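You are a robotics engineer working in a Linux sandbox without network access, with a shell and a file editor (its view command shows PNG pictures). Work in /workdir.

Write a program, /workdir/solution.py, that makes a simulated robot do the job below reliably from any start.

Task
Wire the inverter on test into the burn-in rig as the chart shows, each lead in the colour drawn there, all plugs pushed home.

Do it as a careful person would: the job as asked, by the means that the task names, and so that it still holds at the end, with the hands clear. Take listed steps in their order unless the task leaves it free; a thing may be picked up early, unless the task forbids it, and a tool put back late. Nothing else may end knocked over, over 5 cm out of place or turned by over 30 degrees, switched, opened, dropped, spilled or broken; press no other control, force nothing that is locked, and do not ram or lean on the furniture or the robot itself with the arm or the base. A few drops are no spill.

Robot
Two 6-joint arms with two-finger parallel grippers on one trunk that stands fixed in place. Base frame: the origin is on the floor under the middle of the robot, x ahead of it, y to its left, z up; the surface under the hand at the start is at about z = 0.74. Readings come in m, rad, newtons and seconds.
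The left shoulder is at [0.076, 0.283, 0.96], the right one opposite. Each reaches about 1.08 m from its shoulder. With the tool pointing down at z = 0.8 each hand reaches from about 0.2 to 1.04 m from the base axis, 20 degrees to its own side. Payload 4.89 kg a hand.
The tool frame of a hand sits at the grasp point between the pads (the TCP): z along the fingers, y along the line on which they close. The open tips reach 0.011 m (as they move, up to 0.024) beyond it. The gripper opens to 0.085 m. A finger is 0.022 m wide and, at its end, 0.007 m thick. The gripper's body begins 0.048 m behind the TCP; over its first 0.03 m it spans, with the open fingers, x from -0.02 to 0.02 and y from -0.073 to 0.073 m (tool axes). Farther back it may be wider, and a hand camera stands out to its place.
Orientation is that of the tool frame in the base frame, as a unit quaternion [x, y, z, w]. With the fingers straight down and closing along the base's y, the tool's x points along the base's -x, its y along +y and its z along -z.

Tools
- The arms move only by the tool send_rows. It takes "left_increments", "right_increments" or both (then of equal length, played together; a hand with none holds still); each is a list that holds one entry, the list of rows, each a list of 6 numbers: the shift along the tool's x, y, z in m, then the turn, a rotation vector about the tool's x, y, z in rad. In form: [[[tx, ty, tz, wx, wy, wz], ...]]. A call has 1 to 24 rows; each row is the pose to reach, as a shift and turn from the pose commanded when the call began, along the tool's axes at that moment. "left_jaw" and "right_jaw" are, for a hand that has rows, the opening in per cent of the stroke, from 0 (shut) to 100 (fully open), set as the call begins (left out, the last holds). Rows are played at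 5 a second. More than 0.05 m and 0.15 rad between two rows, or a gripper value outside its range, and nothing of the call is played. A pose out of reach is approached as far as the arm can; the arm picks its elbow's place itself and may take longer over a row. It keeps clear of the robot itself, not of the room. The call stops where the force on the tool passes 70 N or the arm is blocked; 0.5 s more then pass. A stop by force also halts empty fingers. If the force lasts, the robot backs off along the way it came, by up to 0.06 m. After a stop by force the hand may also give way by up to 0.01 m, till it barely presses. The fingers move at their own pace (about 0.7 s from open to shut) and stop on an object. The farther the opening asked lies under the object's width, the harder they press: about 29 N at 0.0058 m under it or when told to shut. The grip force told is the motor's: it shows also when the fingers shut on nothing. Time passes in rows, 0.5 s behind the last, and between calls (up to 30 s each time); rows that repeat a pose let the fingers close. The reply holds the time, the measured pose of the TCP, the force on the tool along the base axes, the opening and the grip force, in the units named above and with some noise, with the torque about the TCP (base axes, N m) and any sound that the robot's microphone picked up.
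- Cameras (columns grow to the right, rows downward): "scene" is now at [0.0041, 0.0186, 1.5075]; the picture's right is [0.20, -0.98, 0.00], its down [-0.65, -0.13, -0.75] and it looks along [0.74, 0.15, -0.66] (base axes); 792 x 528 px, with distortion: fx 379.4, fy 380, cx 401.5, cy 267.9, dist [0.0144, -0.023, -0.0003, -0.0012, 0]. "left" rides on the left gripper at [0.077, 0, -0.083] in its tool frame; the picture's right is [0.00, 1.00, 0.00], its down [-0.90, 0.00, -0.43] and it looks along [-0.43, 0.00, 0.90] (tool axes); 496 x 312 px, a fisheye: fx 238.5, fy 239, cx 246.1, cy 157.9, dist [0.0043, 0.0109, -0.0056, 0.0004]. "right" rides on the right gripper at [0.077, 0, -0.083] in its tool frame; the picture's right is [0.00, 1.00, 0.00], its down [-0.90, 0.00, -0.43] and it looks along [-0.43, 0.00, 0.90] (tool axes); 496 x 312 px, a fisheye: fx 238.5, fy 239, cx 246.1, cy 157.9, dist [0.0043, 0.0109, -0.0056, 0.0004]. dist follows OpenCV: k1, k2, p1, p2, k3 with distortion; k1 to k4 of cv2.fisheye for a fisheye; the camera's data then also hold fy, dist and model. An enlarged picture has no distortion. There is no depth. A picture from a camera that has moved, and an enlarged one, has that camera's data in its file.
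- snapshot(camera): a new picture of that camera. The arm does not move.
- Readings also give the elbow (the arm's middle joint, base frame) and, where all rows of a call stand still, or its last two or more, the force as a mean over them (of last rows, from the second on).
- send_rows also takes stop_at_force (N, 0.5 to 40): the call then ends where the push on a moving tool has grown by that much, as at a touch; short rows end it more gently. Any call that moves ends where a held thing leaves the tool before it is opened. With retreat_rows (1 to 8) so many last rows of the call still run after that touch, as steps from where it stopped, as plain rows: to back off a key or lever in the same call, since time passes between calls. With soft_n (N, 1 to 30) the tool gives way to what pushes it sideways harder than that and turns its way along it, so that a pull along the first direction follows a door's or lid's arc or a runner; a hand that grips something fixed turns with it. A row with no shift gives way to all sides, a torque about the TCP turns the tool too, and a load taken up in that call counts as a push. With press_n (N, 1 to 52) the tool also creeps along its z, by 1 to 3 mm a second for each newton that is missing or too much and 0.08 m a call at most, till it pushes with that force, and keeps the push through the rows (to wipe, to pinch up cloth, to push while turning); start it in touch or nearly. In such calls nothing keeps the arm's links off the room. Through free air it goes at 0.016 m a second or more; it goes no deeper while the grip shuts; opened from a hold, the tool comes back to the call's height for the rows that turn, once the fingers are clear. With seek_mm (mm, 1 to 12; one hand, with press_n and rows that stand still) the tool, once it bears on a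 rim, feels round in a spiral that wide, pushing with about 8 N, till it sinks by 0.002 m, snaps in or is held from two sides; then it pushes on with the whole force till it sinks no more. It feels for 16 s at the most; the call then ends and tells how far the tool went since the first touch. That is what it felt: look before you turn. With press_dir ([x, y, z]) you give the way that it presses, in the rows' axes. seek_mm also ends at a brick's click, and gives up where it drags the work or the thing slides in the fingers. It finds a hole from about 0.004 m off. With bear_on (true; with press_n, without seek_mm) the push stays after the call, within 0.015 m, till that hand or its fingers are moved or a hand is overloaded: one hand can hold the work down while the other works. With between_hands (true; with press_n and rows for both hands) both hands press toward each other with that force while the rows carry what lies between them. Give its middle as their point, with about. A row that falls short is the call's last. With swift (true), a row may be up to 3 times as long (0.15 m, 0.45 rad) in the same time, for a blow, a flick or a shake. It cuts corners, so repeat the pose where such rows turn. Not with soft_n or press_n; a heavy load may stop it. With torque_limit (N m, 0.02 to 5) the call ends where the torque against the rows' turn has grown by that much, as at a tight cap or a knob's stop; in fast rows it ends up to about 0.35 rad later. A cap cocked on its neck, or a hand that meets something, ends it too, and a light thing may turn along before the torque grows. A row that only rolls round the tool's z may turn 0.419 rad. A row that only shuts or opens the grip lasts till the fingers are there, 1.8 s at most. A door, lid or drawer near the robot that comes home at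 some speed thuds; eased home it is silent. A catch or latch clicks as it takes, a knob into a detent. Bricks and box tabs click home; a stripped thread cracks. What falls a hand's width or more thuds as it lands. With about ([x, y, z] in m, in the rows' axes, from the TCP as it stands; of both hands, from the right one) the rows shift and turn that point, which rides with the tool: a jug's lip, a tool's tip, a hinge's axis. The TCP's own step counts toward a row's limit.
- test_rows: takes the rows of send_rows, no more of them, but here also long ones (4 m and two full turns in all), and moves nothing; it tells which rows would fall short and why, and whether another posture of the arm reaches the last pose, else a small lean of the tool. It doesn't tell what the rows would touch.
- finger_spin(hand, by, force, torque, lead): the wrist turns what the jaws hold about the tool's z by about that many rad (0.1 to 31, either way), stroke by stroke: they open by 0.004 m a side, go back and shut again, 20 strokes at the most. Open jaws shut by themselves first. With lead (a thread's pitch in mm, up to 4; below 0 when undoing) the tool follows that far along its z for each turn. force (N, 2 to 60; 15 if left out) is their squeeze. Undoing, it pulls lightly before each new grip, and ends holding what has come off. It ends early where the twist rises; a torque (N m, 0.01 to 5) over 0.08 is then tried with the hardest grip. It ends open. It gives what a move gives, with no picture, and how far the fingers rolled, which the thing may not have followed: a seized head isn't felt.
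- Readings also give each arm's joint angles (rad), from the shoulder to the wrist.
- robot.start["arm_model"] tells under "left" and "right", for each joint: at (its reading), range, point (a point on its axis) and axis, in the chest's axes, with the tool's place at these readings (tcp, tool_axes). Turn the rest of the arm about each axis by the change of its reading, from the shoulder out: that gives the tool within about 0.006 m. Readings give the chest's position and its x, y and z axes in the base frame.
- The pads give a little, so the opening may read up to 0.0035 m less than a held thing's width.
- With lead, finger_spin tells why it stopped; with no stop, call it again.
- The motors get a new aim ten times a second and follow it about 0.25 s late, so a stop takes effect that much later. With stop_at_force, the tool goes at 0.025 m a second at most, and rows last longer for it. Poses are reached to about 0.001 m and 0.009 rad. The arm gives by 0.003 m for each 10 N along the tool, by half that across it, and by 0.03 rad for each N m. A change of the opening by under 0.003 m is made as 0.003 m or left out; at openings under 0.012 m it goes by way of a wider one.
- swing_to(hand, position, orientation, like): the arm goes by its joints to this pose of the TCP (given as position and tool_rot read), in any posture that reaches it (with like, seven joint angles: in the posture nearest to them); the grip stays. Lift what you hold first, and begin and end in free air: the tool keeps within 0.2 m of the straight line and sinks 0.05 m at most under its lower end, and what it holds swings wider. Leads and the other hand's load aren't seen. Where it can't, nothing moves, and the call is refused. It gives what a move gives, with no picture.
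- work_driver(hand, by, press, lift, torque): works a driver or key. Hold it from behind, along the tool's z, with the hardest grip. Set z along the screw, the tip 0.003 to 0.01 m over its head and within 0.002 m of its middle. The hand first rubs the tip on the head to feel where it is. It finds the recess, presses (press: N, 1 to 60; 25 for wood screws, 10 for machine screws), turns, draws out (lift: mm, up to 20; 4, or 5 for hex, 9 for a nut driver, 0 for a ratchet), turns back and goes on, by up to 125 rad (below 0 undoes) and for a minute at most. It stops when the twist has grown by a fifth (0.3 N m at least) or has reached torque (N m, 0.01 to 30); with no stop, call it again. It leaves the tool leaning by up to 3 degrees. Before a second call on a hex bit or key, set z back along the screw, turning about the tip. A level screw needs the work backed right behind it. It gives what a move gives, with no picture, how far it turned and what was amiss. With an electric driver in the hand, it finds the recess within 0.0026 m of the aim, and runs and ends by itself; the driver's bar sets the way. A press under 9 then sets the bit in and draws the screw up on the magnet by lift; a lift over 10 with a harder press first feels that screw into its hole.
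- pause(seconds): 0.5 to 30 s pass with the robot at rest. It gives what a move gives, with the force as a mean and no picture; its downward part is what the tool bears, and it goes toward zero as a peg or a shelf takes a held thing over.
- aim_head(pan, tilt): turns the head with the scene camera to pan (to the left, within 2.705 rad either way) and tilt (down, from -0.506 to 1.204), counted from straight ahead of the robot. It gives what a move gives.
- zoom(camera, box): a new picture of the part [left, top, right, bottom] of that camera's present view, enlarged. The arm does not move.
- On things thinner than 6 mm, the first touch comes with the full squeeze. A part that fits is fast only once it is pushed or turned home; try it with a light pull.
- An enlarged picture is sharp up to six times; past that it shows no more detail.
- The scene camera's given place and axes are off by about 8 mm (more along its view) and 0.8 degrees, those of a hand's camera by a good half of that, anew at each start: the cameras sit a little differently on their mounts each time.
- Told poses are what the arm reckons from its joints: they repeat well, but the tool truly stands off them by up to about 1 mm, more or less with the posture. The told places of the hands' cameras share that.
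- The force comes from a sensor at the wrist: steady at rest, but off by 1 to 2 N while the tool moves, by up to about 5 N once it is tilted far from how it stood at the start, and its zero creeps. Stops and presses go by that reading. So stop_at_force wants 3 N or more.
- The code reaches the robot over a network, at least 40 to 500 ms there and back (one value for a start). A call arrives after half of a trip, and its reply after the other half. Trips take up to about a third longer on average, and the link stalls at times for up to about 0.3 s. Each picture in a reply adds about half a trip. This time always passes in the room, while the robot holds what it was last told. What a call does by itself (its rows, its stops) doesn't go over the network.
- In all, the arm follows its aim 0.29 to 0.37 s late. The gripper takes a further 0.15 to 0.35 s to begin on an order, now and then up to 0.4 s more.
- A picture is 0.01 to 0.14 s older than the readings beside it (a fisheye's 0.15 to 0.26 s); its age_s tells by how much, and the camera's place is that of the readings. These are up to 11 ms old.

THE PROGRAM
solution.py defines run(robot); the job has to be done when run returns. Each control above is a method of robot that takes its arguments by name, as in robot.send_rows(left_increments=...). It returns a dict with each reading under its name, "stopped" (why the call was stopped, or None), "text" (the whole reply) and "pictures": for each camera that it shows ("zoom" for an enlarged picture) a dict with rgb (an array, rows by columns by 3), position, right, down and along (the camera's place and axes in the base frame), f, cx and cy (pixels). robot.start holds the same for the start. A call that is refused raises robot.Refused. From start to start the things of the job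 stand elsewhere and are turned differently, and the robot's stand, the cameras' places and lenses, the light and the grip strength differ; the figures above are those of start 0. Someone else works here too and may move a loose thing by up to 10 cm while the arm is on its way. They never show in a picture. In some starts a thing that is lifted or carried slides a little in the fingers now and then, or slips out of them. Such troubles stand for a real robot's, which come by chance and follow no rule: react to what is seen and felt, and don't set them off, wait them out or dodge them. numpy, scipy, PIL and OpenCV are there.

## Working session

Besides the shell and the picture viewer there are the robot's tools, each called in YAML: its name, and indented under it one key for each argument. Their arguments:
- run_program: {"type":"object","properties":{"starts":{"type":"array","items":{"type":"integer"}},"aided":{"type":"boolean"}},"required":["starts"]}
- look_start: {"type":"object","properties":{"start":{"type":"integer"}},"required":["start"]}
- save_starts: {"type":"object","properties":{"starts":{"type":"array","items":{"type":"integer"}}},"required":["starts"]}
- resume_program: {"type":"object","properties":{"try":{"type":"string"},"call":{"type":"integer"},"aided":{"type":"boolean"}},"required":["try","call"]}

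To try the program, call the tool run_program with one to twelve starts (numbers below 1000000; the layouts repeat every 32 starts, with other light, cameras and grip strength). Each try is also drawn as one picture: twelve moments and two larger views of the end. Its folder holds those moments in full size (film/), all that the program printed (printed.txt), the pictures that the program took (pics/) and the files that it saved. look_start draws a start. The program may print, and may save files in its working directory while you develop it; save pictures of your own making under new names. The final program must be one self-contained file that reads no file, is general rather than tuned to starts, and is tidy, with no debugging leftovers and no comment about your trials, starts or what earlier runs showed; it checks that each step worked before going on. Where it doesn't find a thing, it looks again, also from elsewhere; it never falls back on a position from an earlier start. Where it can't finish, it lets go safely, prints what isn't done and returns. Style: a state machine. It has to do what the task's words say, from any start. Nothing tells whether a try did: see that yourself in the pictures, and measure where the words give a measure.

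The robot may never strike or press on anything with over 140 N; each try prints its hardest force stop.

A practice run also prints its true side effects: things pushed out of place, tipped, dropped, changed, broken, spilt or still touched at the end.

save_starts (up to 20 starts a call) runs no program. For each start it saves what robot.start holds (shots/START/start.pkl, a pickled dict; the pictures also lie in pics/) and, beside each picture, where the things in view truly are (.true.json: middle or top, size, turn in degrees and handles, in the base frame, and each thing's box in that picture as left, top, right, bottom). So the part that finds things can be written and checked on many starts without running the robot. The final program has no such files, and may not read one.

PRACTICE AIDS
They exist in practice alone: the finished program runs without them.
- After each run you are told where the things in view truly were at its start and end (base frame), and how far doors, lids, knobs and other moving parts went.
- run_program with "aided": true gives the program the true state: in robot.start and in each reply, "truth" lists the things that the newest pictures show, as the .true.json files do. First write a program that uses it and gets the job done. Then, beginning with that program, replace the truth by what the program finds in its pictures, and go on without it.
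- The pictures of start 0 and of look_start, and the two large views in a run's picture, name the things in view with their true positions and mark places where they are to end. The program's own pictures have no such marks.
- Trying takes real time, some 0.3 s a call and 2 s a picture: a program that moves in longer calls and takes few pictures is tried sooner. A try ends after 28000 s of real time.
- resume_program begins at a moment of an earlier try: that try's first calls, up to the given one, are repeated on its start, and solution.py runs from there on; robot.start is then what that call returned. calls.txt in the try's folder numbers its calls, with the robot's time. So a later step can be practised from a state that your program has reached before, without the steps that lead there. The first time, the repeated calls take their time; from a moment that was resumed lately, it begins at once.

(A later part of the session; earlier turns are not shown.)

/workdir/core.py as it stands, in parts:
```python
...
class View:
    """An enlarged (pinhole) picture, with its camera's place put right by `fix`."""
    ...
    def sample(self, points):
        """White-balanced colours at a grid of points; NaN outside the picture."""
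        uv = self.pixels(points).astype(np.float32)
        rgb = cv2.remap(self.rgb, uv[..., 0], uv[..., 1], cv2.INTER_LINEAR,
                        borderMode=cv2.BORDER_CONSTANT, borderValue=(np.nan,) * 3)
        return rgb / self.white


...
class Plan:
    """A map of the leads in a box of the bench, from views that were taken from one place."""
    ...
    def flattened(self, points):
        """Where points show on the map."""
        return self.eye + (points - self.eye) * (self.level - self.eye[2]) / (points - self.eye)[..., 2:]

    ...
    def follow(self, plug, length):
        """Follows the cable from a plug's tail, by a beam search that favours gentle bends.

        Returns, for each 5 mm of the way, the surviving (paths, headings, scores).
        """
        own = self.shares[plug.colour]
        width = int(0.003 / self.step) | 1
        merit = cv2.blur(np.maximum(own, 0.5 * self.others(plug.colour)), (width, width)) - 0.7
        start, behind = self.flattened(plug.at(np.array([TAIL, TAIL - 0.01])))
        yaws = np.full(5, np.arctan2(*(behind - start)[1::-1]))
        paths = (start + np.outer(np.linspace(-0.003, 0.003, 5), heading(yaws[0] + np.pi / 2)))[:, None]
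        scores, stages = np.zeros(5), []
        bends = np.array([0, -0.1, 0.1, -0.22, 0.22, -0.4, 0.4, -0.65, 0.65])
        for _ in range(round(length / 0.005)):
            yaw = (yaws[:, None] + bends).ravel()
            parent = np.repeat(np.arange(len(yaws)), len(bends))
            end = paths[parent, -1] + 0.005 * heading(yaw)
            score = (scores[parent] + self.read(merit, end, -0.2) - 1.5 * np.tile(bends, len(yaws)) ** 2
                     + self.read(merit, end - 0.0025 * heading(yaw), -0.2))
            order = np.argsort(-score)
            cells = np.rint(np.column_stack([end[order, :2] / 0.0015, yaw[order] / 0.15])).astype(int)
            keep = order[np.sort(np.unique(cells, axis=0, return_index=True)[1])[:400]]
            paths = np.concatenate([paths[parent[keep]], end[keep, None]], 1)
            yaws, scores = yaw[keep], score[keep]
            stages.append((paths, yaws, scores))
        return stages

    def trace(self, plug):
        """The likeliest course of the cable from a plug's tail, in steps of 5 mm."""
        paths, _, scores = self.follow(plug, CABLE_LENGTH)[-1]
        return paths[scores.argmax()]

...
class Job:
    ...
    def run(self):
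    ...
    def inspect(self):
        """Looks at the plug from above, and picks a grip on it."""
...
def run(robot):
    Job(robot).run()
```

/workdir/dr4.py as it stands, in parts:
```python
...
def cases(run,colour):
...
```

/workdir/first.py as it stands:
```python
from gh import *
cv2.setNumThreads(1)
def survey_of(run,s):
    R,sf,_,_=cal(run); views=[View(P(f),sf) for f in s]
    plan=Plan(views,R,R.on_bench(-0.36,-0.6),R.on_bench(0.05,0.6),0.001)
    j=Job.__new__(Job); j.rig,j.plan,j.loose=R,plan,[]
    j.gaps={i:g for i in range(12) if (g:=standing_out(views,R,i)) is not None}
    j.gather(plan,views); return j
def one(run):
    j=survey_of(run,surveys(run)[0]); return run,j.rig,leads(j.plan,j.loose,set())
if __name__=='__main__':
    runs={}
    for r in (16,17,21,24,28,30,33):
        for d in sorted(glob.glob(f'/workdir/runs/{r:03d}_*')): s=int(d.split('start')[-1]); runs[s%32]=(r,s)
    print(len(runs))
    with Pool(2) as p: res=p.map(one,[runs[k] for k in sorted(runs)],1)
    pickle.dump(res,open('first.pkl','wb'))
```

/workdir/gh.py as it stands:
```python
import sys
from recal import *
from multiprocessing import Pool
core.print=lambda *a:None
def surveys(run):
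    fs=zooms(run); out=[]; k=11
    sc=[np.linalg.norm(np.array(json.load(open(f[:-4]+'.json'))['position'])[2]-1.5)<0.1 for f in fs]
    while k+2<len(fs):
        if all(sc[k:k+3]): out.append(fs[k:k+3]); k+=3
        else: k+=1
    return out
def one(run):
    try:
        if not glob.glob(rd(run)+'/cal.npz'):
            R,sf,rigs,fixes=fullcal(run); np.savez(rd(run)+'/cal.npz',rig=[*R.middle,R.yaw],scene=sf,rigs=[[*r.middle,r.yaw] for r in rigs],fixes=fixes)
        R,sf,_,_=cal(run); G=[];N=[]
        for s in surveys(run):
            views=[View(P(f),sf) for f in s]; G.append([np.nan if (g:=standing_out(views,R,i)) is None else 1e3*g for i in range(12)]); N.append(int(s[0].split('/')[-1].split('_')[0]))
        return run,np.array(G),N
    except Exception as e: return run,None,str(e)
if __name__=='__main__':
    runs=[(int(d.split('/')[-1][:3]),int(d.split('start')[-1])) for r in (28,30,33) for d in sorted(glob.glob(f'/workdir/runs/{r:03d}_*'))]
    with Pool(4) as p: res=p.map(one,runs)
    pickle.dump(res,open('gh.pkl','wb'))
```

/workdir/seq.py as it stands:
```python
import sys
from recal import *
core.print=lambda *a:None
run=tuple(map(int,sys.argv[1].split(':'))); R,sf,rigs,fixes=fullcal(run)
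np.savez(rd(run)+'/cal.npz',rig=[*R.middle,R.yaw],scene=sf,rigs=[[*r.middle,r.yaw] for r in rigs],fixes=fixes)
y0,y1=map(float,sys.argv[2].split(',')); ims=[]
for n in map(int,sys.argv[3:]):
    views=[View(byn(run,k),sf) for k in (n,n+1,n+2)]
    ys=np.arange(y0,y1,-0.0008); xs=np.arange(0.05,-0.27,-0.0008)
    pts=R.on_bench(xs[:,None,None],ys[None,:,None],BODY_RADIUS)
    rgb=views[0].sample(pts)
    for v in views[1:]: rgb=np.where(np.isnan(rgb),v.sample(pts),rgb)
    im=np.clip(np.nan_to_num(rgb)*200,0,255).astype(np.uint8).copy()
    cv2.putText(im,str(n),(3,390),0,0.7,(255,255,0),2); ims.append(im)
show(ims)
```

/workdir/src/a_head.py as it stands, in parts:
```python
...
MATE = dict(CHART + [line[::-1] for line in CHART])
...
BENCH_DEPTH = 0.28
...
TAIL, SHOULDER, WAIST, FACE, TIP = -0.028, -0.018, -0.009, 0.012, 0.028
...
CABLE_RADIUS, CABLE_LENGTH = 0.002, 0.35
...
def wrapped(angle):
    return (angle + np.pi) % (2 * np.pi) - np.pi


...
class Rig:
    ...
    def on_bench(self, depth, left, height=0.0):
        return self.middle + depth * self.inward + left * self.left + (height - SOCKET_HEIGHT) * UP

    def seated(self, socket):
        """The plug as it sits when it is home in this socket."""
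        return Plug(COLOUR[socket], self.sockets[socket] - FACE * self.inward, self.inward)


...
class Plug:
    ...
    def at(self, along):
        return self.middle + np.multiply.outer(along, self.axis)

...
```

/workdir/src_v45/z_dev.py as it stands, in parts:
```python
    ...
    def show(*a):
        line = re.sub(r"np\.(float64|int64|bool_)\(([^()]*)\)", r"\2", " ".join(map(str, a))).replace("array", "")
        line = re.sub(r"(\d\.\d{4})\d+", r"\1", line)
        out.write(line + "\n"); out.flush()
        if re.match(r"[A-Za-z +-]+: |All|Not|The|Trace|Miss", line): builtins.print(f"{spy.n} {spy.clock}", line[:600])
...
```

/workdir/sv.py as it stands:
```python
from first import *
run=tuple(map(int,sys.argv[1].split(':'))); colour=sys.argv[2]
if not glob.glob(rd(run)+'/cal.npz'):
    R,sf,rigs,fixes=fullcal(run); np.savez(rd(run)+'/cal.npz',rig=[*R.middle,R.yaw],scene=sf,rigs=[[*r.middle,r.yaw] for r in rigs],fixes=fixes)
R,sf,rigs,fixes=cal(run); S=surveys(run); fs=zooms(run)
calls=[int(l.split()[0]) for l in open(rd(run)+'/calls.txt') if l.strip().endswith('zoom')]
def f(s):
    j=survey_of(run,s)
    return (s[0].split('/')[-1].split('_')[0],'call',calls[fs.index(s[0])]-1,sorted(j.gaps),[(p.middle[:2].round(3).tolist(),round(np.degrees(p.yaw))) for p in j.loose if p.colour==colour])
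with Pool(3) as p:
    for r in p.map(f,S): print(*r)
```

```bash
cd /workdir && cat runs/048_start289/log.txt | cut -c1-200
```

```text
[survey call 1 zoom 0 t 0 real 3]
filled {6: 0.5, 9: -0.1, 11: 16.9}
[choose call 4 zoom 3 t 0 real 11]
[unplug call 4 zoom 3 t 0 real 11]
load EARTH: the plug will not go home, taking it out
unplugged 0.0115 [-0.5  0.1 -0.5]
[put_back call 8 zoom 3 t 360.4 real 25]
[withdraw call 10 zoom 3 t 368.2 real 42]
[survey call 14 zoom 3 t 397.4 real 64]
filled {6: 0.5, 9: -0.1}
[choose call 17 zoom 6 t 397.4 real 72]
links [  42. -100. -100. -100. -100.   40.] [  42. -100. -100. -100. -100.   40.]
== 8 right [ 0.8    -0.2691  0.7462] 9 [(2.4, 0), (2.0, 2), (4.3, 3), (4.5, 5), (3.9, 1), (3.9, 4), (2.3, 7), (1.4, 10), (0.9, 8), (0.7, 11)]
[inspect call 17 zoom 6 t 397.4 real 73]
inspect [ 0.8    -0.2696  0.7467] Grip(point=([ 0.7909, -0.2696,  0.7467]), yaw=0.1632, tilt=0.25, opening=0.022, entry=None) 0.04 backing 0.0
[grasp call 20 zoom 7 t 409.5 real 82]
lying [(0.0, 0.2, 0.91), (0.02, 0.2, 0.73)]
touch [ 0.0002  0.0002 -0.0005] True
[carry call 25 zoom 8 t 419.5 real 90]
[aim call 27 zoom 8 t 430.8 real 114]
held [ 0.1 -1.   0.1] [ 0.004 -0.006] 0.79 | slid [-0.  -1.   0.1] [ 0.003 -0.008] 0.79
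[enter call 29 zoom 9 t 432.0 real 116]
enter 0.0086 [-5.4 -0.1  0.2] False
[push call 32 zoom 9 t 438.3 real 127]
   drive [1.5 0.1 0.5] [-7.8 -0.5 -0.2] 0.012 False
   drive [ 2.6 -0.3  0.3] [-12.9   1.    0. ] 0.012 False
   drive [ 3.8 -0.1  0.6] [-22.3  -1.1   1.5] 0.012 False
   drive [ 7.8 -0.3  0.3] [-16.    0.2   0.4] 0.012 True
   drive [ 7.8 -0.3  0.5] [-22.    0.2   1.9] 0.012 True
[let_go call 39 zoom 9 t 448.2 real 141]
[withdraw call 41 zoom 9 t 451.6 real 144]
[survey call 45 zoom 9 t 485.2 real 168]
filled {6: 0.4, 8: 0.5, 9: 0.0}
[choose call 48 zoom 12 t 485.2 real 176]
links [  42. -100. -100. -100. -100.   40.] [  42. -100. -100. -100. -100.   40.]
== 11 right [ 0.7927 -0.3178  0.7461] -41 [(2.4, 0), (2.0, 2), (4.3, 3), (4.5, 5), (3.9, 1), (3.9, 4), (0.9, 7), (-0.0, 10), (-3.2, 11)]
[inspect call 48 zoom 12 t 485.2 real 178]
inspect [ 0.7928 -0.3185  0.7467] Grip(point=([ 0.786 , -0.3126,  0.7467]), yaw=-0.7143, tilt=0.25, opening=0.022, entry=None) 0.0 backing 0.0
[draw_clear call 51 zoom 13 t 496.9 real 186]
load EARTH: no room to grip the plug, drawing it clear
shift plan 1.24 Grip(point=([ 0.7641, -0.2936,  0.7467]), yaw=-0.7143, tilt=0.0, opening=0.018, entry=None) Grip(point=([ 0.7441, -0.3136,  0.7467]), yaw=-0.5015, tilt=0.0, opening=0.018, entry=None)
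touch [ 0.0007  0.0001 -0.0005] True
cable 0.006
drawn [ 0.0001 -0.      0.0021] [0.6 0.5 0.6] 0.006 False
[withdraw call 58 zoom 14 t 513.1 real 206]
[survey call 62 zoom 14 t 542.1 real 232]
filled {6: 0.5, 8: 0.4, 9: -0.1}
[choose call 65 zoom 17 t 542.1 real 240]
links [  42. -100. -100. -100. -100.   40.] [  42. -100. -100. -100. -100.   40.]
== 11 right [ 0.7716 -0.3339  0.7462] -55 [(2.4, 0), (2.0, 2), (4.3, 3), (4.5, 5), (3.9, 1), (3.9, 4), (0.9, 7), (-0.0, 10), (-2.9, 11)]
[inspect call 65 zoom 17 t 542.1 real 241]
inspect [ 0.7714 -0.3345  0.7467] Grip(point=([ 0.7663, -0.3271,  0.7467]), yaw=-0.9695, tilt=0.25, opening=0.022, entry=None) 0.0 backing 0.0
[grasp call 68 zoom 18 t 554.3 real 250]
lying [(0.0, 0.1, 0.91), (0.01, 0.1, 0.75)]
touch [ 0.0003 -0.0003 -0.0006] True
[carry call 73 zoom 19 t 566.3 real 260]
```

```bash
cd /workdir && python sv.py 045:291 blue | tee /tmp/sv.txt
```

```text
048 call 39 [] [([0.68, -0.06], 10), ([0.687, -0.124], 6)]
091 call 71 [6] [([0.68, -0.059], 6), ([0.713, -0.102], -13)]
130 call 103 [6, 9] [([0.68, -0.058], 10), ([0.712, -0.102], 18)]
165 call 133 [2, 6, 9] [([0.68, -0.058], 10), ([0.712, -0.102], 18)]
196 call 161 [0, 2, 6, 9] [([0.68, -0.058], 10), ([0.712, -0.102], 18)]
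232 call 193 [0, 2, 5, 6, 9] [([0.712, -0.102], 18), ([0.68, -0.058], 10)]
264 call 223 [0, 2, 3, 5, 6, 9] [([0.68, -0.058], 10), ([0.712, -0.102], 18)]
295 call 251 [0, 2, 3, 4, 5, 6, 9] [([0.68, -0.058], 10), ([0.712, -0.102], 18)]
313 call 268 [0, 2, 3, 4, 5, 6, 9] [([0.68, -0.058], 10), ([0.712, -0.102], 18)]
346 call 299 [0, 1, 2, 3, 4, 5, 6, 9] [([0.68, -0.058], 10), ([0.712, -0.102], 18)]
380 call 331 [0, 1, 2, 3, 4, 5, 6, 8, 9] [([0.68, -0.058], 10), ([0.712, -0.102], 18)]
414 call 363 [0, 1, 2, 3, 4, 5, 6, 8, 9, 11] [([0.68, -0.058], 10), ([0.712, -0.102], 18)]
445 call 393 [0, 1, 2, 3, 4, 5, 6, 7, 8, 9, 11] [([0.713, -0.102], 23)]
463 call 410 [0, 1, 2, 3, 4, 5, 6, 7, 8, 9, 11] [([0.698, -0.083], 52)]
483 call 429 [0, 1, 2, 3, 4, 5, 6, 7, 8, 9, 11] [([0.708, -0.083], 57)]
497 call 442 [0, 1, 2, 3, 4, 5, 6, 7, 8, 9, 11] [([0.708, -0.083], 57)]
518 call 462 [0, 1, 2, 3, 4, 5, 6, 7, 8, 9, 11] [([0.729, -0.085], 40)]
536 call 479 [0, 1, 2, 3, 4, 5, 6, 7, 8, 9, 11] [([0.729, -0.085], 40)]
554 call 496 [0, 1, 2, 3, 4, 5, 6, 7, 8, 9, 11] [([0.729, -0.084], 40)]
572 call 514 [0, 1, 2, 3, 4, 5, 6, 7, 8, 9, 11] [([0.731, -0.092], 31)]
591 call 532 [0, 1, 2, 3, 4, 5, 6, 7, 8, 9, 11] [([0.731, -0.097], 30)]
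613 call 553 [0, 1, 2, 3, 4, 5, 6, 7, 8, 9, 11] [([0.731, -0.097], 30)]
635 call 574 [0, 1, 2, 3, 4, 5, 6, 7, 8, 9, 11] [([0.73, -0.094], 34)]
648 call 587 [0, 1, 2, 3, 4, 5, 6, 7, 8, 9, 11] [([0.728, -0.093], 35)]
666 call 604 [0, 1, 2, 3, 4, 5, 6, 7, 8, 9, 11] [([0.728, -0.091], 36)]
691 call 628 [0, 1, 2, 3, 4, 5, 6, 7, 8, 9, 11] [([0.675, -0.101], 56)]
722 call 659 [0, 1, 2, 3, 4, 5, 6, 7, 8, 9, 10, 11] []
744 call 680 [0, 1, 2, 3, 4, 5, 6, 7, 8, 9, 10, 11] []
```

```bash
cd /workdir && python seq.py 045:291 0.1,-0.32 048 091 414 445 463 483 518 536 554 572 591 635 666 691 722 744
```

```text
Traceback (most recent call last):
  File "/workdir/seq.py", line 8, in <module>
    views=[View(byn(run,k),sf) for k in (n,n+1,n+2)]
                ~~~^^^^^^^
  File "/workdir/recal.py", line 6, in byn
    def byn(run,n): return P(f'{rd(run)}/pics/{n:03d}_zoom.png')
                           ~^^^^^^^^^^^^^^^^^^^^^^^^^^^^^^^^^^^^
  File "/workdir/recal.py", line 5, in P
    p=json.load(open(f[:-4]+'.json')); p['rgb']=np.array(Image.open(f).convert('RGB')); return p
                ~~~~^^^^^^^^^^^^^^^^
FileNotFoundError: [Errno 2] No such file or directory: '/workdir/runs/045_start291/pics/050_zoom.json'
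```

View /workdir/v/a.png

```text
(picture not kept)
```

```bash
cd /workdir && ls runs/045_start291/pics | grep zoom.png | sed -n 10,16p; python seq.py 045:291 0.06,-0.25 091 414 445 463 483 518 536 554 572 591 635 666 691 722 744
```

```text
041_zoom.png
046_zoom.png
048_zoom.png
049_zoom.png
051_zoom.png
055_zoom.png
059_zoom.png
```

View /workdir/v/a.png

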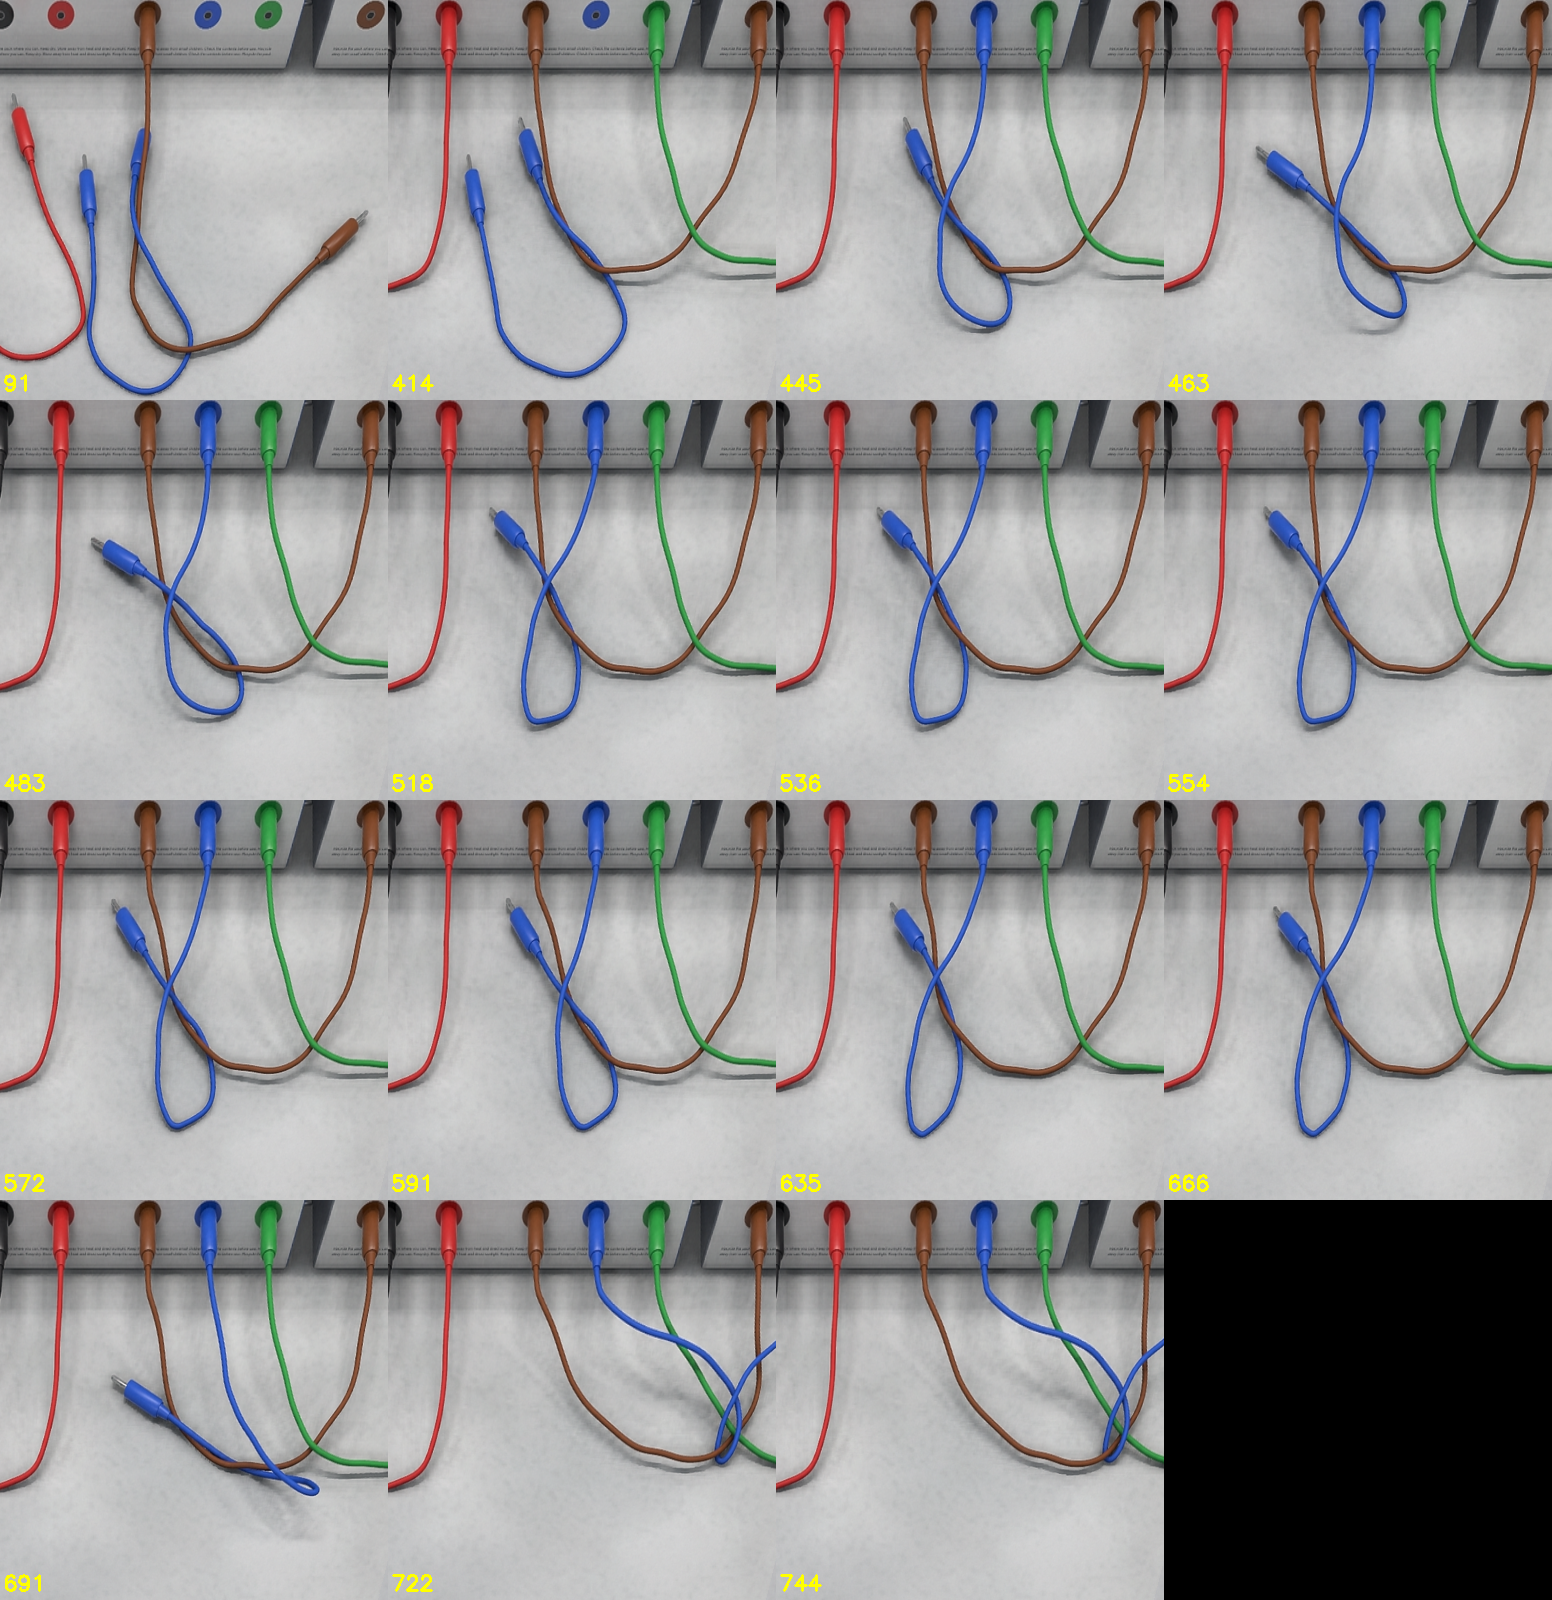

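```bash
cd /workdir && cat dr4.py; python dr4.py 045:291 blue 10; sed -n '394,628p' runs/045_start291/calls.txt | awk '{printf "%s:%s%s ", $1, $2, ($4=="send_rows"?"":"("$4")")} END {print ""}' | cut -c1-4000
```

```text
"""Replays the draws of one try: python dr4.py RUN:START colour socket [picnums]"""
from gh import *
from dr import sketch
cv2.setNumThreads(1)
def num(f): return int(f.split('/')[-1].split('_')[0])
def J(f): return json.load(open(f[:-4]+'.json'))
def cases(run,colour):
    R,sf,rigs,fixes=cal(run); fs=zooms(run)
    for s in surveys(run):
        k=fs.index(s[2])
        if k+2>=len(fs) or not(0.98<J(fs[k+1])['position'][2]<1.04 and 1.07<J(fs[k+2])['position'][2]<1.13): continue
        spot=np.array(J(fs[k+1])['position'])[:2]+[0.04,0]
        a=int(spot[1]<0); rig=rigs[a]; v=View(P(fs[k+2]),fixes[a]); c=rig.on_bench(-BENCH_DEPTH/2,(v.eye-rig.middle)@rig.left)
        plan=Plan([v],rig,c-0.17,c+0.17,0.001)
        v0=View(P(fs[k+1]),fixes[a]); c0=np.array([*spot,rig.bench]); p0=Plan([v0],rig,c0-0.055,c0+0.055,0.0005)
        ps=[p for p in p0.plugs(colour) if np.linalg.norm(p.at(WAIST)[:2]-spot)<0.02]
        if not ps: continue
        p,_=fit_plug([v0],ps[0],[0.002,0.002,0.0002,0.1,0.005]); plan.add_pins([p])
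        views=[View(P(f),sf) for f in s]; filled={i for i in range(12) if standing_out(views,R,i) is not None}
        yield num(fs[k+2]),a,v,rig,plan,p,filled
if __name__=='__main__':
    run=tuple(map(int,sys.argv[1].split(':'))); sock=int(sys.argv[3]); ims=[]; draws=[]
    for n,a,v,rig,plan,p,filled in cases(run,sys.argv[2]):
        vain=[pt for m,pt in draws if np.linalg.norm(m-p.middle)<0.012]
        s=plan_shift(plan,p,fixed_things(rig,filled),FakeArm(a),rig.sockets[sock],rig.seated(MATE[sock]).at(TAIL) if MATE[sock] in filled else None,vain)
        draws.append((p.middle,s[0].point if s else p.middle))
        print(n,p.middle[:2].round(3),round(np.degrees(p.yaw)),len(vain),s and (s[0].point[:2].round(3),bool(s[0].entry),(s[1].point-s[0].point)[:2].round(2),round(s[1].yaw-s[0].yaw,2)))
        ims.append(cv2.resize(sketch(v,rig,plan,p,s,n),None,fx=0.78,fy=0.78,interpolation=cv2.INTER_AREA))
    show(ims[:16])
453 [ 0.713 -0.101] 23 0 (array([ 0.574, -0.153]), False, array([0.12, 0.1 ]), np.float64(-0.76))
505 [ 0.707 -0.083] 50 0 (array([ 0.682, -0.112]), True, array([-0.09,  0.02]), np.float64(-0.37))
526 [ 0.727 -0.084] 31 0 (array([ 0.64 , -0.103]), False, array([-0.04,  0.06]), np.float64(-0.55))
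544 [ 0.727 -0.083] 31 1 (array([ 0.641, -0.102]), False, array([-0.07,  0.01]), np.float64(-0.04))
562 [ 0.728 -0.082] 31 2 (array([ 0.695, -0.102]), True, array([-0.1 ,  0.01]), np.float64(-0.04))
580 [ 0.73  -0.091] 28 3 (array([ 0.696, -0.109]), True, array([-0.08,  0.04]), np.float64(-0.48))
621 [ 0.73  -0.096] 27 1 (array([ 0.587, -0.164]), False, array([0.01, 0.13]), np.float64(-0.86))
656 [ 0.726 -0.091] 29 5 (array([ 0.638, -0.1  ]), False, array([-0.05,  0.07]), np.float64(-0.51))
674 [ 0.726 -0.09 ] 30 6 (array([ 0.579, -0.098]), True, array([ 0.  , -0.15]), np.float64(0.73))
394:980.7(zoom) 395:980.9(zoom) 396:981.1(zoom) 397:987.0 398:988.1(pause) 399:988.3(zoom) 400:990.6 401:991.7(pause) 402:991.8(zoom) 403:996.0 404:999.0 405:1000.9 406:1003.3 407:1005.0 408:1006.8 409:1016.2 410:1036.7 411:1036.8(zoom) 412:1037.0(zoom) 413:1037.2(zoom) 414:1042.6 415:1043.7(pause) 416:1043.8(zoom) 417:1047.5 418:1048.6(pause) 419:1048.8(zoom) 420:1052.0 421:1054.2 422:1055.5 423:1057.7 424:1059.6 425:1061.2 426:1062.5 427:1064.3 428:1070.3 429:1093.0 430:1093.1(zoom) 431:1093.3(zoom) 432:1093.5(zoom) 433:1099.8 434:1100.9(pause) 435:1101.0(zoom) 436:1104.7 437:1105.8(pause) 438:1105.9(zoom) 439:1108.4 440:1110.1 441:1118.7 442:1141.5 443:1141.6(zoom) 444:1141.8(zoom) 445:1142.0(zoom) 446:1147.6 447:1148.7(pause) 448:1148.8(zoom) 449:1151.0 450:1152.1(pause) 451:1152.2(zoom) 452:1156.7 453:1159.7 454:1161.7 455:1168.2 456:1170.0 457:1171.7 458:1175.4 459:1178.9 460:1180.9 461:1190.6 462:1214.8 463:1215.0(zoom) 464:1215.1(zoom) 465:1215.3(zoom) 466:1221.1 467:1222.2(pause) 468:1222.3(zoom) 469:1224.5 470:1225.6(pause) 471:1225.7(zoom) 472:1228.9 473:1232.0 474:1233.7 475:1235.7 476:1238.5 477:1240.2 478:1249.7 479:1271.7 480:1271.8(zoom) 481:1272.0(zoom) 482:1272.2(zoom) 483:1278.6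 484:1279.7(pause) 485:1279.8(zoom) 486:1282.9 487:1284.0(pause) 488:1284.1(zoom) 489:1287.3 490:1290.5 491:1292.3 492:1294.1 493:1296.2 494:1298.0 495:1307.5 496:1329.4 497:1329.5(zoom) 498:1329.8(zoom) 499:1330.0(zoom) 500:1335.7 501:1336.8(pause) 502:1336.9(zoom) 503:1339.0 504:1340.2(pause) 505:1340.2(zoom) 506:1343.7 507:1345.7 508:1347.4 509:1349.2 510:1351.4 511:1353.1 512:1354.9 513:1364.5 514:1386.9 515:1387.0(zoom) 516:1387.2(zoom) 517:1387.4(zoom) 518:1393.4 519:1394.5(pause) 520:1394.7(zoom) 521:1397.0 522:1398.1(pause) 523:1398.2(zoom) 524:1401.7 525:1403.6 526:1405.6 527:1407.2 528:1409.0 529:1410.9 530:1412.7 531:1422.3 532:1444.5 533:1444.6(zoom) 534:1444.8(zoom) 535:1445.0(zoom) 536:1450.7 537:1453.2 538:1455.2 539:1456.5 540:1457.9 541:1459.2 542:1460.6 543:1461.9 544:1463.3 545:1464.6 546:1466.4 547:1467.7 548:1469.9 549:1471.4 550:1472.8 551:1474.5 552:1481.2 553:1502.4 554:1502.5(zoom) 555:1502.8(zoom) 556:1503.0(zoom) 557:1508.6 558:1509.7(pause) 559:1509.8(zoom) 560:1512.3 561:1513.4(pause) 562:1513.5(zoom) 563:1517.2 564:1520.3 565:1522.0 566:1528.2 567:1530.1 568:1532.1 569:1533.8 570:1537.7 571:1541.3 572:1543.3 573:1553.0 574:1577.6 575:1577.7(zoom) 576:1577.9(zoom) 577:1578.1(zoom) 578:1583.8 579:1584.9(pause) 580:1585.0(zoom) 581:1588.5 582:1589.7(pause) 583:1589.8(zoom) 584:1591.4 585:1593.1 586:1601.7 587:1624.4 588:1624.5(zoom) 589:1624.8(zoom) 590:1625.0(zoom) 591:1631.3 592:1632.4(pause) 593:1632.5(zoom) 594:1635.9 595:1637.0(pause) 596:1637.1(zoom) 597:1640.2 598:1643.4 599:1645.3 600:1647.1 601:1649.7 602:1651.4 603:1660.9 604:1683.2 605:1683.3(zoom) 606:1683.5(zoom) 607:1683.7(zoom) 608:1689.0 609:1690.2(pause) 610:1690.3(zoom) 611:1692.7 612:1693.8(pause) 613:1693.9(zoom) 614:1697.5 615:1700.5 616:1702.2 617:1707.0 618:1710.2 619:1712.8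 620:1714.5 621:1716.9 622:1719.1 623:1721.0 624:1723.1 625:1725.4 626:1726.7 627:1735.6 628:1752.6 
```

View /workdir/v/a.png

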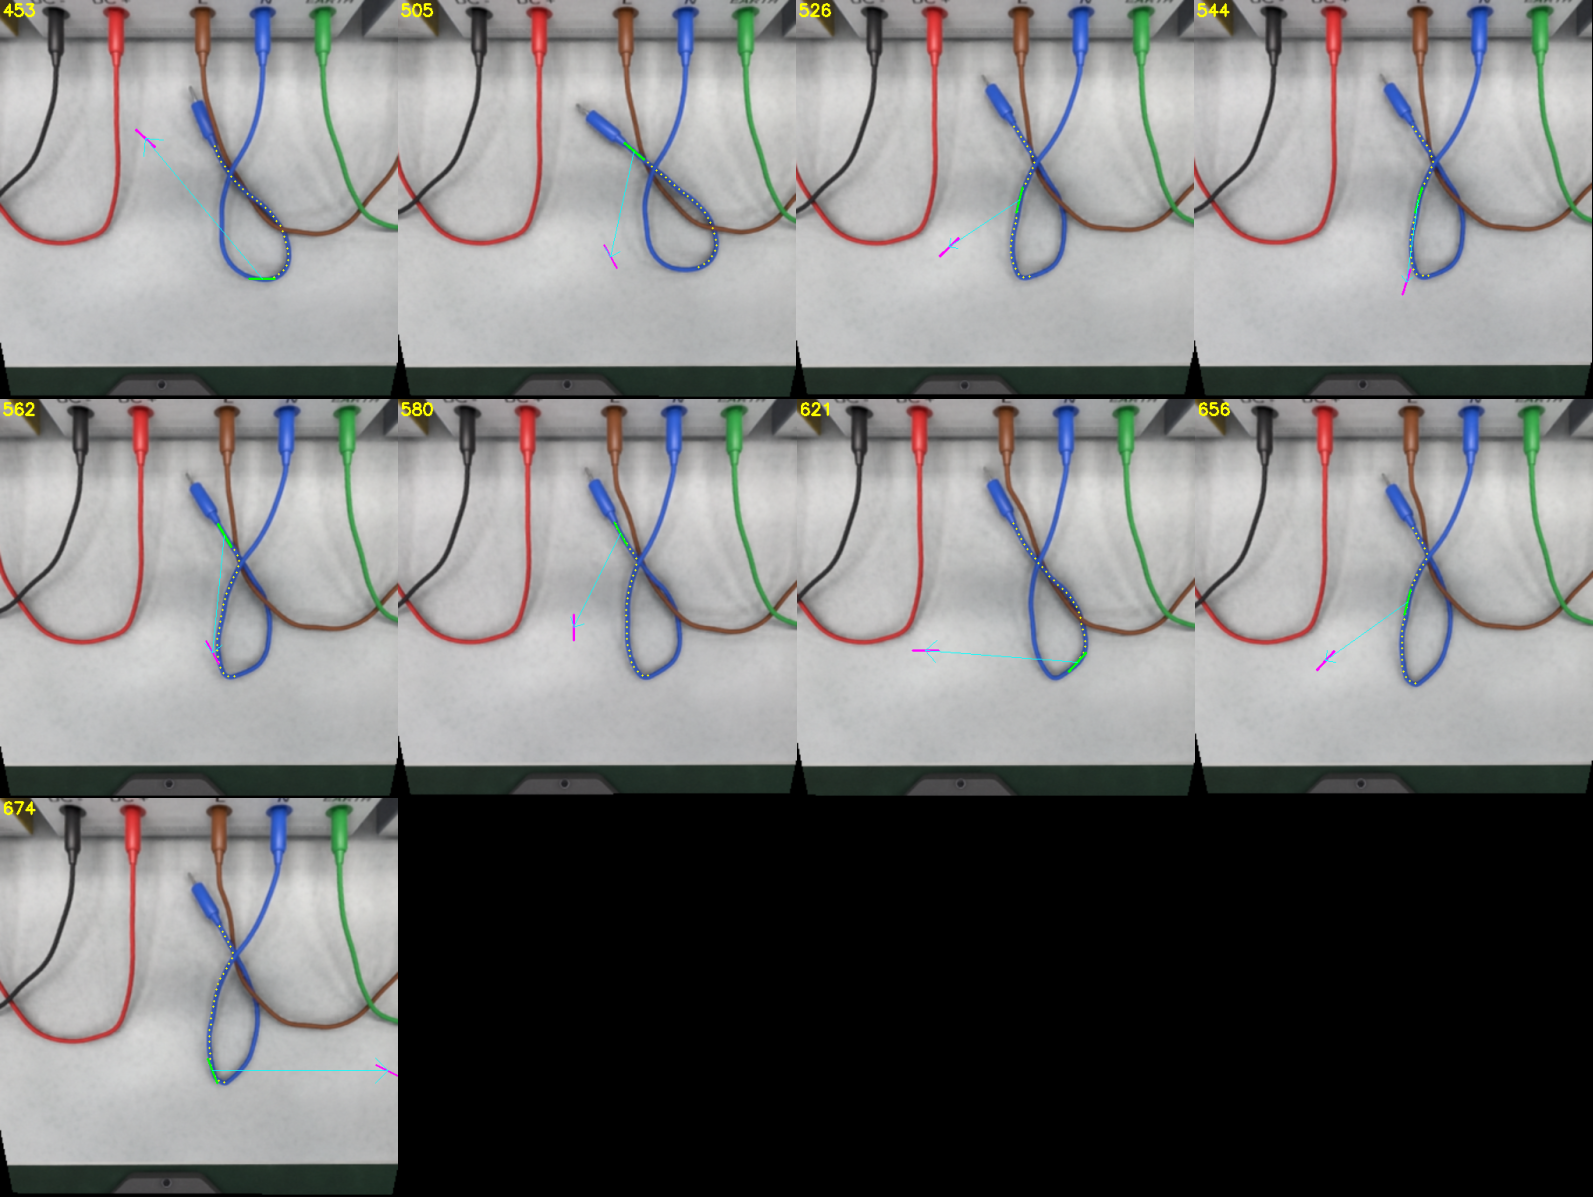

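```bash
cd /workdir && cat dr7.py; cat dr.py | head -40; nproc
```

```text
from dr4 import *
D=pickle.load(open('draws.pkl','rb'))
def one(i):
    d=D[i]; run=d['run']; R,sf,rigs,fixes=cal(run); a=d['a']; rig=rigs[a]; p=d['plug']; sock=d['sock']; filled=d['filled']
    v=View(byn(run,d['n']),fixes[a]); c=rig.on_bench(-BENCH_DEPTH/2,(v.eye-rig.middle)@rig.left)
    plan=Plan([v],rig,c-0.17,c+0.17,0.001); plan.add_pins([p]+d['loose']); fixed=fixed_things(rig,filled)
    args=(plan,p,fixed,FakeArm(a),rig.sockets[sock],rig.seated(MATE[sock]).at(TAIL) if MATE[sock] in filled else None,[])
    cg=core.cable_grips; G=list(cg(plan,p,plan.trace(p)[:50],fixed,FakeArm(a))); res=[]
    for far in (False,True):
        log=[]; core.print=lambda *x:log.append(x)
        core.cable_grips=lambda *x:[g for g in G if (g[2]>24)==far]
        s=core.plan_shift(*args)
        g=s and next(g for g in G if g[1] is s[0])
        res.append(s and (log[0][1],round(g[0]-0.075*g[2]-0.2*abs(g[1].yaw),1),g[2]*5,s))
    core.cable_grips=cg; im=None
    if res[1] and (not res[0] or res[1][0]<res[0][0]):
        im=cv2.resize(sketch(v,rig,plan,p,res[1][3],f"{run[1]}:{d['n']}"),None,fx=0.62,fy=0.62,interpolation=cv2.INTER_AREA)
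    return d,res,im
if __name__=='__main__':
    with Pool(2) as p: res=p.map(one,range(len(D)),2)
    pickle.dump(res,open('dr7.pkl','wb'))
    for d,r,im in sorted(res,key=lambda x:x[1][0][0] if x[1][0] else 99):
        if not r[0] or r[0][0]>6: print(d['run'][1],d['n'],'moved',np.round(1e3*d["moved"]),'near',r[0] and [float(x) for x in r[0][:3]],'far',r[1] and [float(x) for x in r[1][:3]],'*' if im is not None else '')
    easy=[d['moved'] for d,r,im in res if r[0] and r[0][0]<=6]; print(len(easy),np.mean(np.array(easy)>0.02))
    show([im for d,r,im in res if im is not None][:20])
import sys
from recal import *
run=(33,123); R,sf,rigs,fixes=cal(run)
def load(run,n,a,colour,near):
    R,sf,rigs,fixes=cal(run); rig=rigs[a]
    v=View(byn(run,n),fixes[a]); left=(v.eye-rig.middle)@rig.left
    spot=rig.on_bench(-BENCH_DEPTH/2,left); plan=Plan([v],rig,spot-0.17,spot+0.17,0.001)
    p=min(plan.plugs(colour),key=lambda p:np.linalg.norm(p.middle[:2]-near)); p,_=fit_plug([v],p,[0.002,0.002,0.0002,0.1,0.005]); plan.add_pins([p])
    return v,rig,plan,p
def sketch(v,rig,plan,p,shift,n):
    rgb=np.clip(np.nan_to_num(v.sample(plan.points))*200,0,255).astype(np.uint8)
    im=cv2.resize(rgb[::-1,::-1].copy(),None,fx=1.5,fy=1.5)
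    def px(q):
        i=(q[:2]-plan.low)/plan.step; return (int(1.5*(rgb.shape[1]-1-i[1])),int(1.5*(rgb.shape[0]-1-i[0])))
    for q in plan.trace(p)[:30]: cv2.circle(im,px(q),1,(255,255,0),-1)
    if shift:
        for g,c in zip(shift,((0,255,0),(255,0,255))):
            cv2.line(im,px(g.point-0.011*heading(g.yaw)),px(g.point+0.011*heading(g.yaw)),c,2)
        cv2.arrowedLine(im,px(shift[0].point),px(shift[1].point),(0,255,255),1)
    cv2.putText(im,str(n),(3,20),0,0.7,(255,255,0),2); return im
if __name__=='__main__':
    ims=[];draws=[]
    for n in (390,410,429,447,466,485):
        a=0
        v,rig,plan,p=load(run,n,a,'blue',[0.74,0.02])
        vain=[pt for m,pt in draws if np.linalg.norm(m-p.middle)<0.012]
        filled=set(range(12))-{7,0,2}
        s=plan_shift(plan,p,fixed_things(rig,filled),FakeArm(a),rig.sockets[7],rig.seated(10).at(TAIL),vain)
        draws.append((p.middle,s[0].point if s else p.middle))
        print(n,p.middle,np.degrees(p.yaw),len(vain),[(round(float(c),2),round(l,3),round(float(g.yaw),2)) for c,g,l in cable_grips(plan,p,plan.trace(p)[:30],fixed_things(rig,filled),FakeArm(a))])
        ims.append(sketch(v,rig,plan,p,s,n))
    show(ims)
2
```

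```bash
cd /workdir && cat > tr1.py <<'E'
from dr4 import *
import inspect, textwrap
D=pickle.load(open('draws.pkl','rb'))
src=textwrap.dedent(inspect.getsource(Plan.follow))
def follower(k):
    ns=dict(vars(core)); exec(src.replace('1.5 * np.tile',f'{k} * np.tile'),ns); return ns['follow']
def route(plan,plug,end,k):
    best=(-1e9,None,0)
    tail,middle=plan.flattened(end.at(np.array([TAIL,0.0])))
    for paths,yaws,scores in follower(k)(plan,plug,CABLE_LENGTH+0.07):
        stretch=(0.005*(paths.shape[1]-1)-CABLE_LENGTH)/0.03
        miss=np.linalg.norm(paths[:,-1]-tail,axis=1)/0.006
        skew=wrapped(yaws-np.arctan2(*(middle-tail)[1::-1]))/0.5
        t=scores-miss**2-skew**2-stretch**2
        if t.max()>best[0]: best=(t.max(),paths[t.argmax()],paths.shape[1])
    return best
def load(i):
    if isinstance(i,tuple): return i
    d=D[i]; run=d['run']; R,sf,rigs,fixes=cal(run); a=d['a']; rig=rigs[a]
    if MATE[d['sock']] not in d['filled']: return None
    v=View(byn(run,d['n']),fixes[a]); c=rig.on_bench(-BENCH_DEPTH/2,(v.eye-rig.middle)@rig.left)
    return f"{run[1]}:{d['n']}",v,rig,Plan([v],rig,c-0.17,c+0.17,0.001),d['plug'],d['sock']
def one(i):
    if not (c:=load(i)): return None
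    name,v,rig,plan,p,sock=c
    old=plan.trace(p); res=[route(plan,p,rig.seated(MATE[sock]),k) for k in (1.5,4)]
    free=follower(4)(plan,p,CABLE_LENGTH)[-1]; free=free[0][free[2].argmax()]
    diffs=[np.max(cKDTree(t[:60]).query(old[:46])[0]+0*1) if 0 else np.linalg.norm(t[:46]-old[:46],axis=1).max() if len(t)>45 else 1 for t in (res[0][1],res[1][1],free)]
    im=None
    if max(diffs)>0.015:
        rgb=np.clip(np.nan_to_num(v.sample(plan.points))*200,0,255).astype(np.uint8); im=cv2.resize(rgb[::-1,::-1].copy(),None,fx=1.15,fy=1.15)
        def px(q,o):
            i=(q[:2]-plan.low)/plan.step; return (int(1.15*(rgb.shape[1]-1-i[1]))+o,int(1.15*(rgb.shape[0]-1-i[0])))
        for t,c,o in ((old,(255,255,0),-3),(res[1][1],(255,0,255),3)):
            for q in t[:30]: cv2.circle(im,px(q,o),1,c,-1)
        cv2.putText(im,name,(3,20),0,0.7,(255,255,0),2)
    return name,[round(r[0]) for r in res],np.round(diffs,3),im
if __name__=='__main__':
    extra=[(f'291:{n}',v,rig,plan,p,10) for n,a,v,rig,plan,p,filled in cases((45,291),'blue')]
    with Pool(2) as p: res=[r for r in p.map(one,list(range(len(D)))+extra,2) if r]
    print(len(res),np.percentile([r[1][1] for r in res],[0,5,10,25,50,75]))
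    for r in res:
        if r[3] is not None: print(r[:3])
    show([r[3] for r in res if r[3] is not None][:20])
E
time python tr1.py
```

```text
94 [-496.   -143.45  -84.7    24.25   34.     38.  ]
('144:520', [-42, -105], array([0.023, 0.011, 0.008]))
('147:101', [-166, -94], array([0.02 , 0.018, 0.001]))
('175:216', [-92, -158], array([0.015, 0.005, 0.001]))
('180:93', [-125, -73], array([0.02 , 0.02 , 0.005]))
('188:101', [-128, -141], array([0.028, 0.021, 0.001]))
('189:393', [-319, -496], array([1.   , 1.   , 0.013]))
('216:99', [-95, -85], array([0.014, 0.016, 0.   ]))
('239:170', [-170, -148], array([0.017, 0.023, 0.001]))
('291:526', [37, 35], array([0.   , 0.045, 0.045]))
('291:544', [37, 35], array([0.   , 0.045, 0.045]))
('291:562', [37, 35], array([0.   , 0.044, 0.044]))
('291:580', [37, 36], array([0.   , 0.045, 0.045]))
('291:656', [36, 34], array([0.  , 0.04, 0.04]))
('291:674', [36, 34], array([0.  , 0.04, 0.04]))
real	1m21.878s
user	2m18.794s
sys	0m1.714s
```

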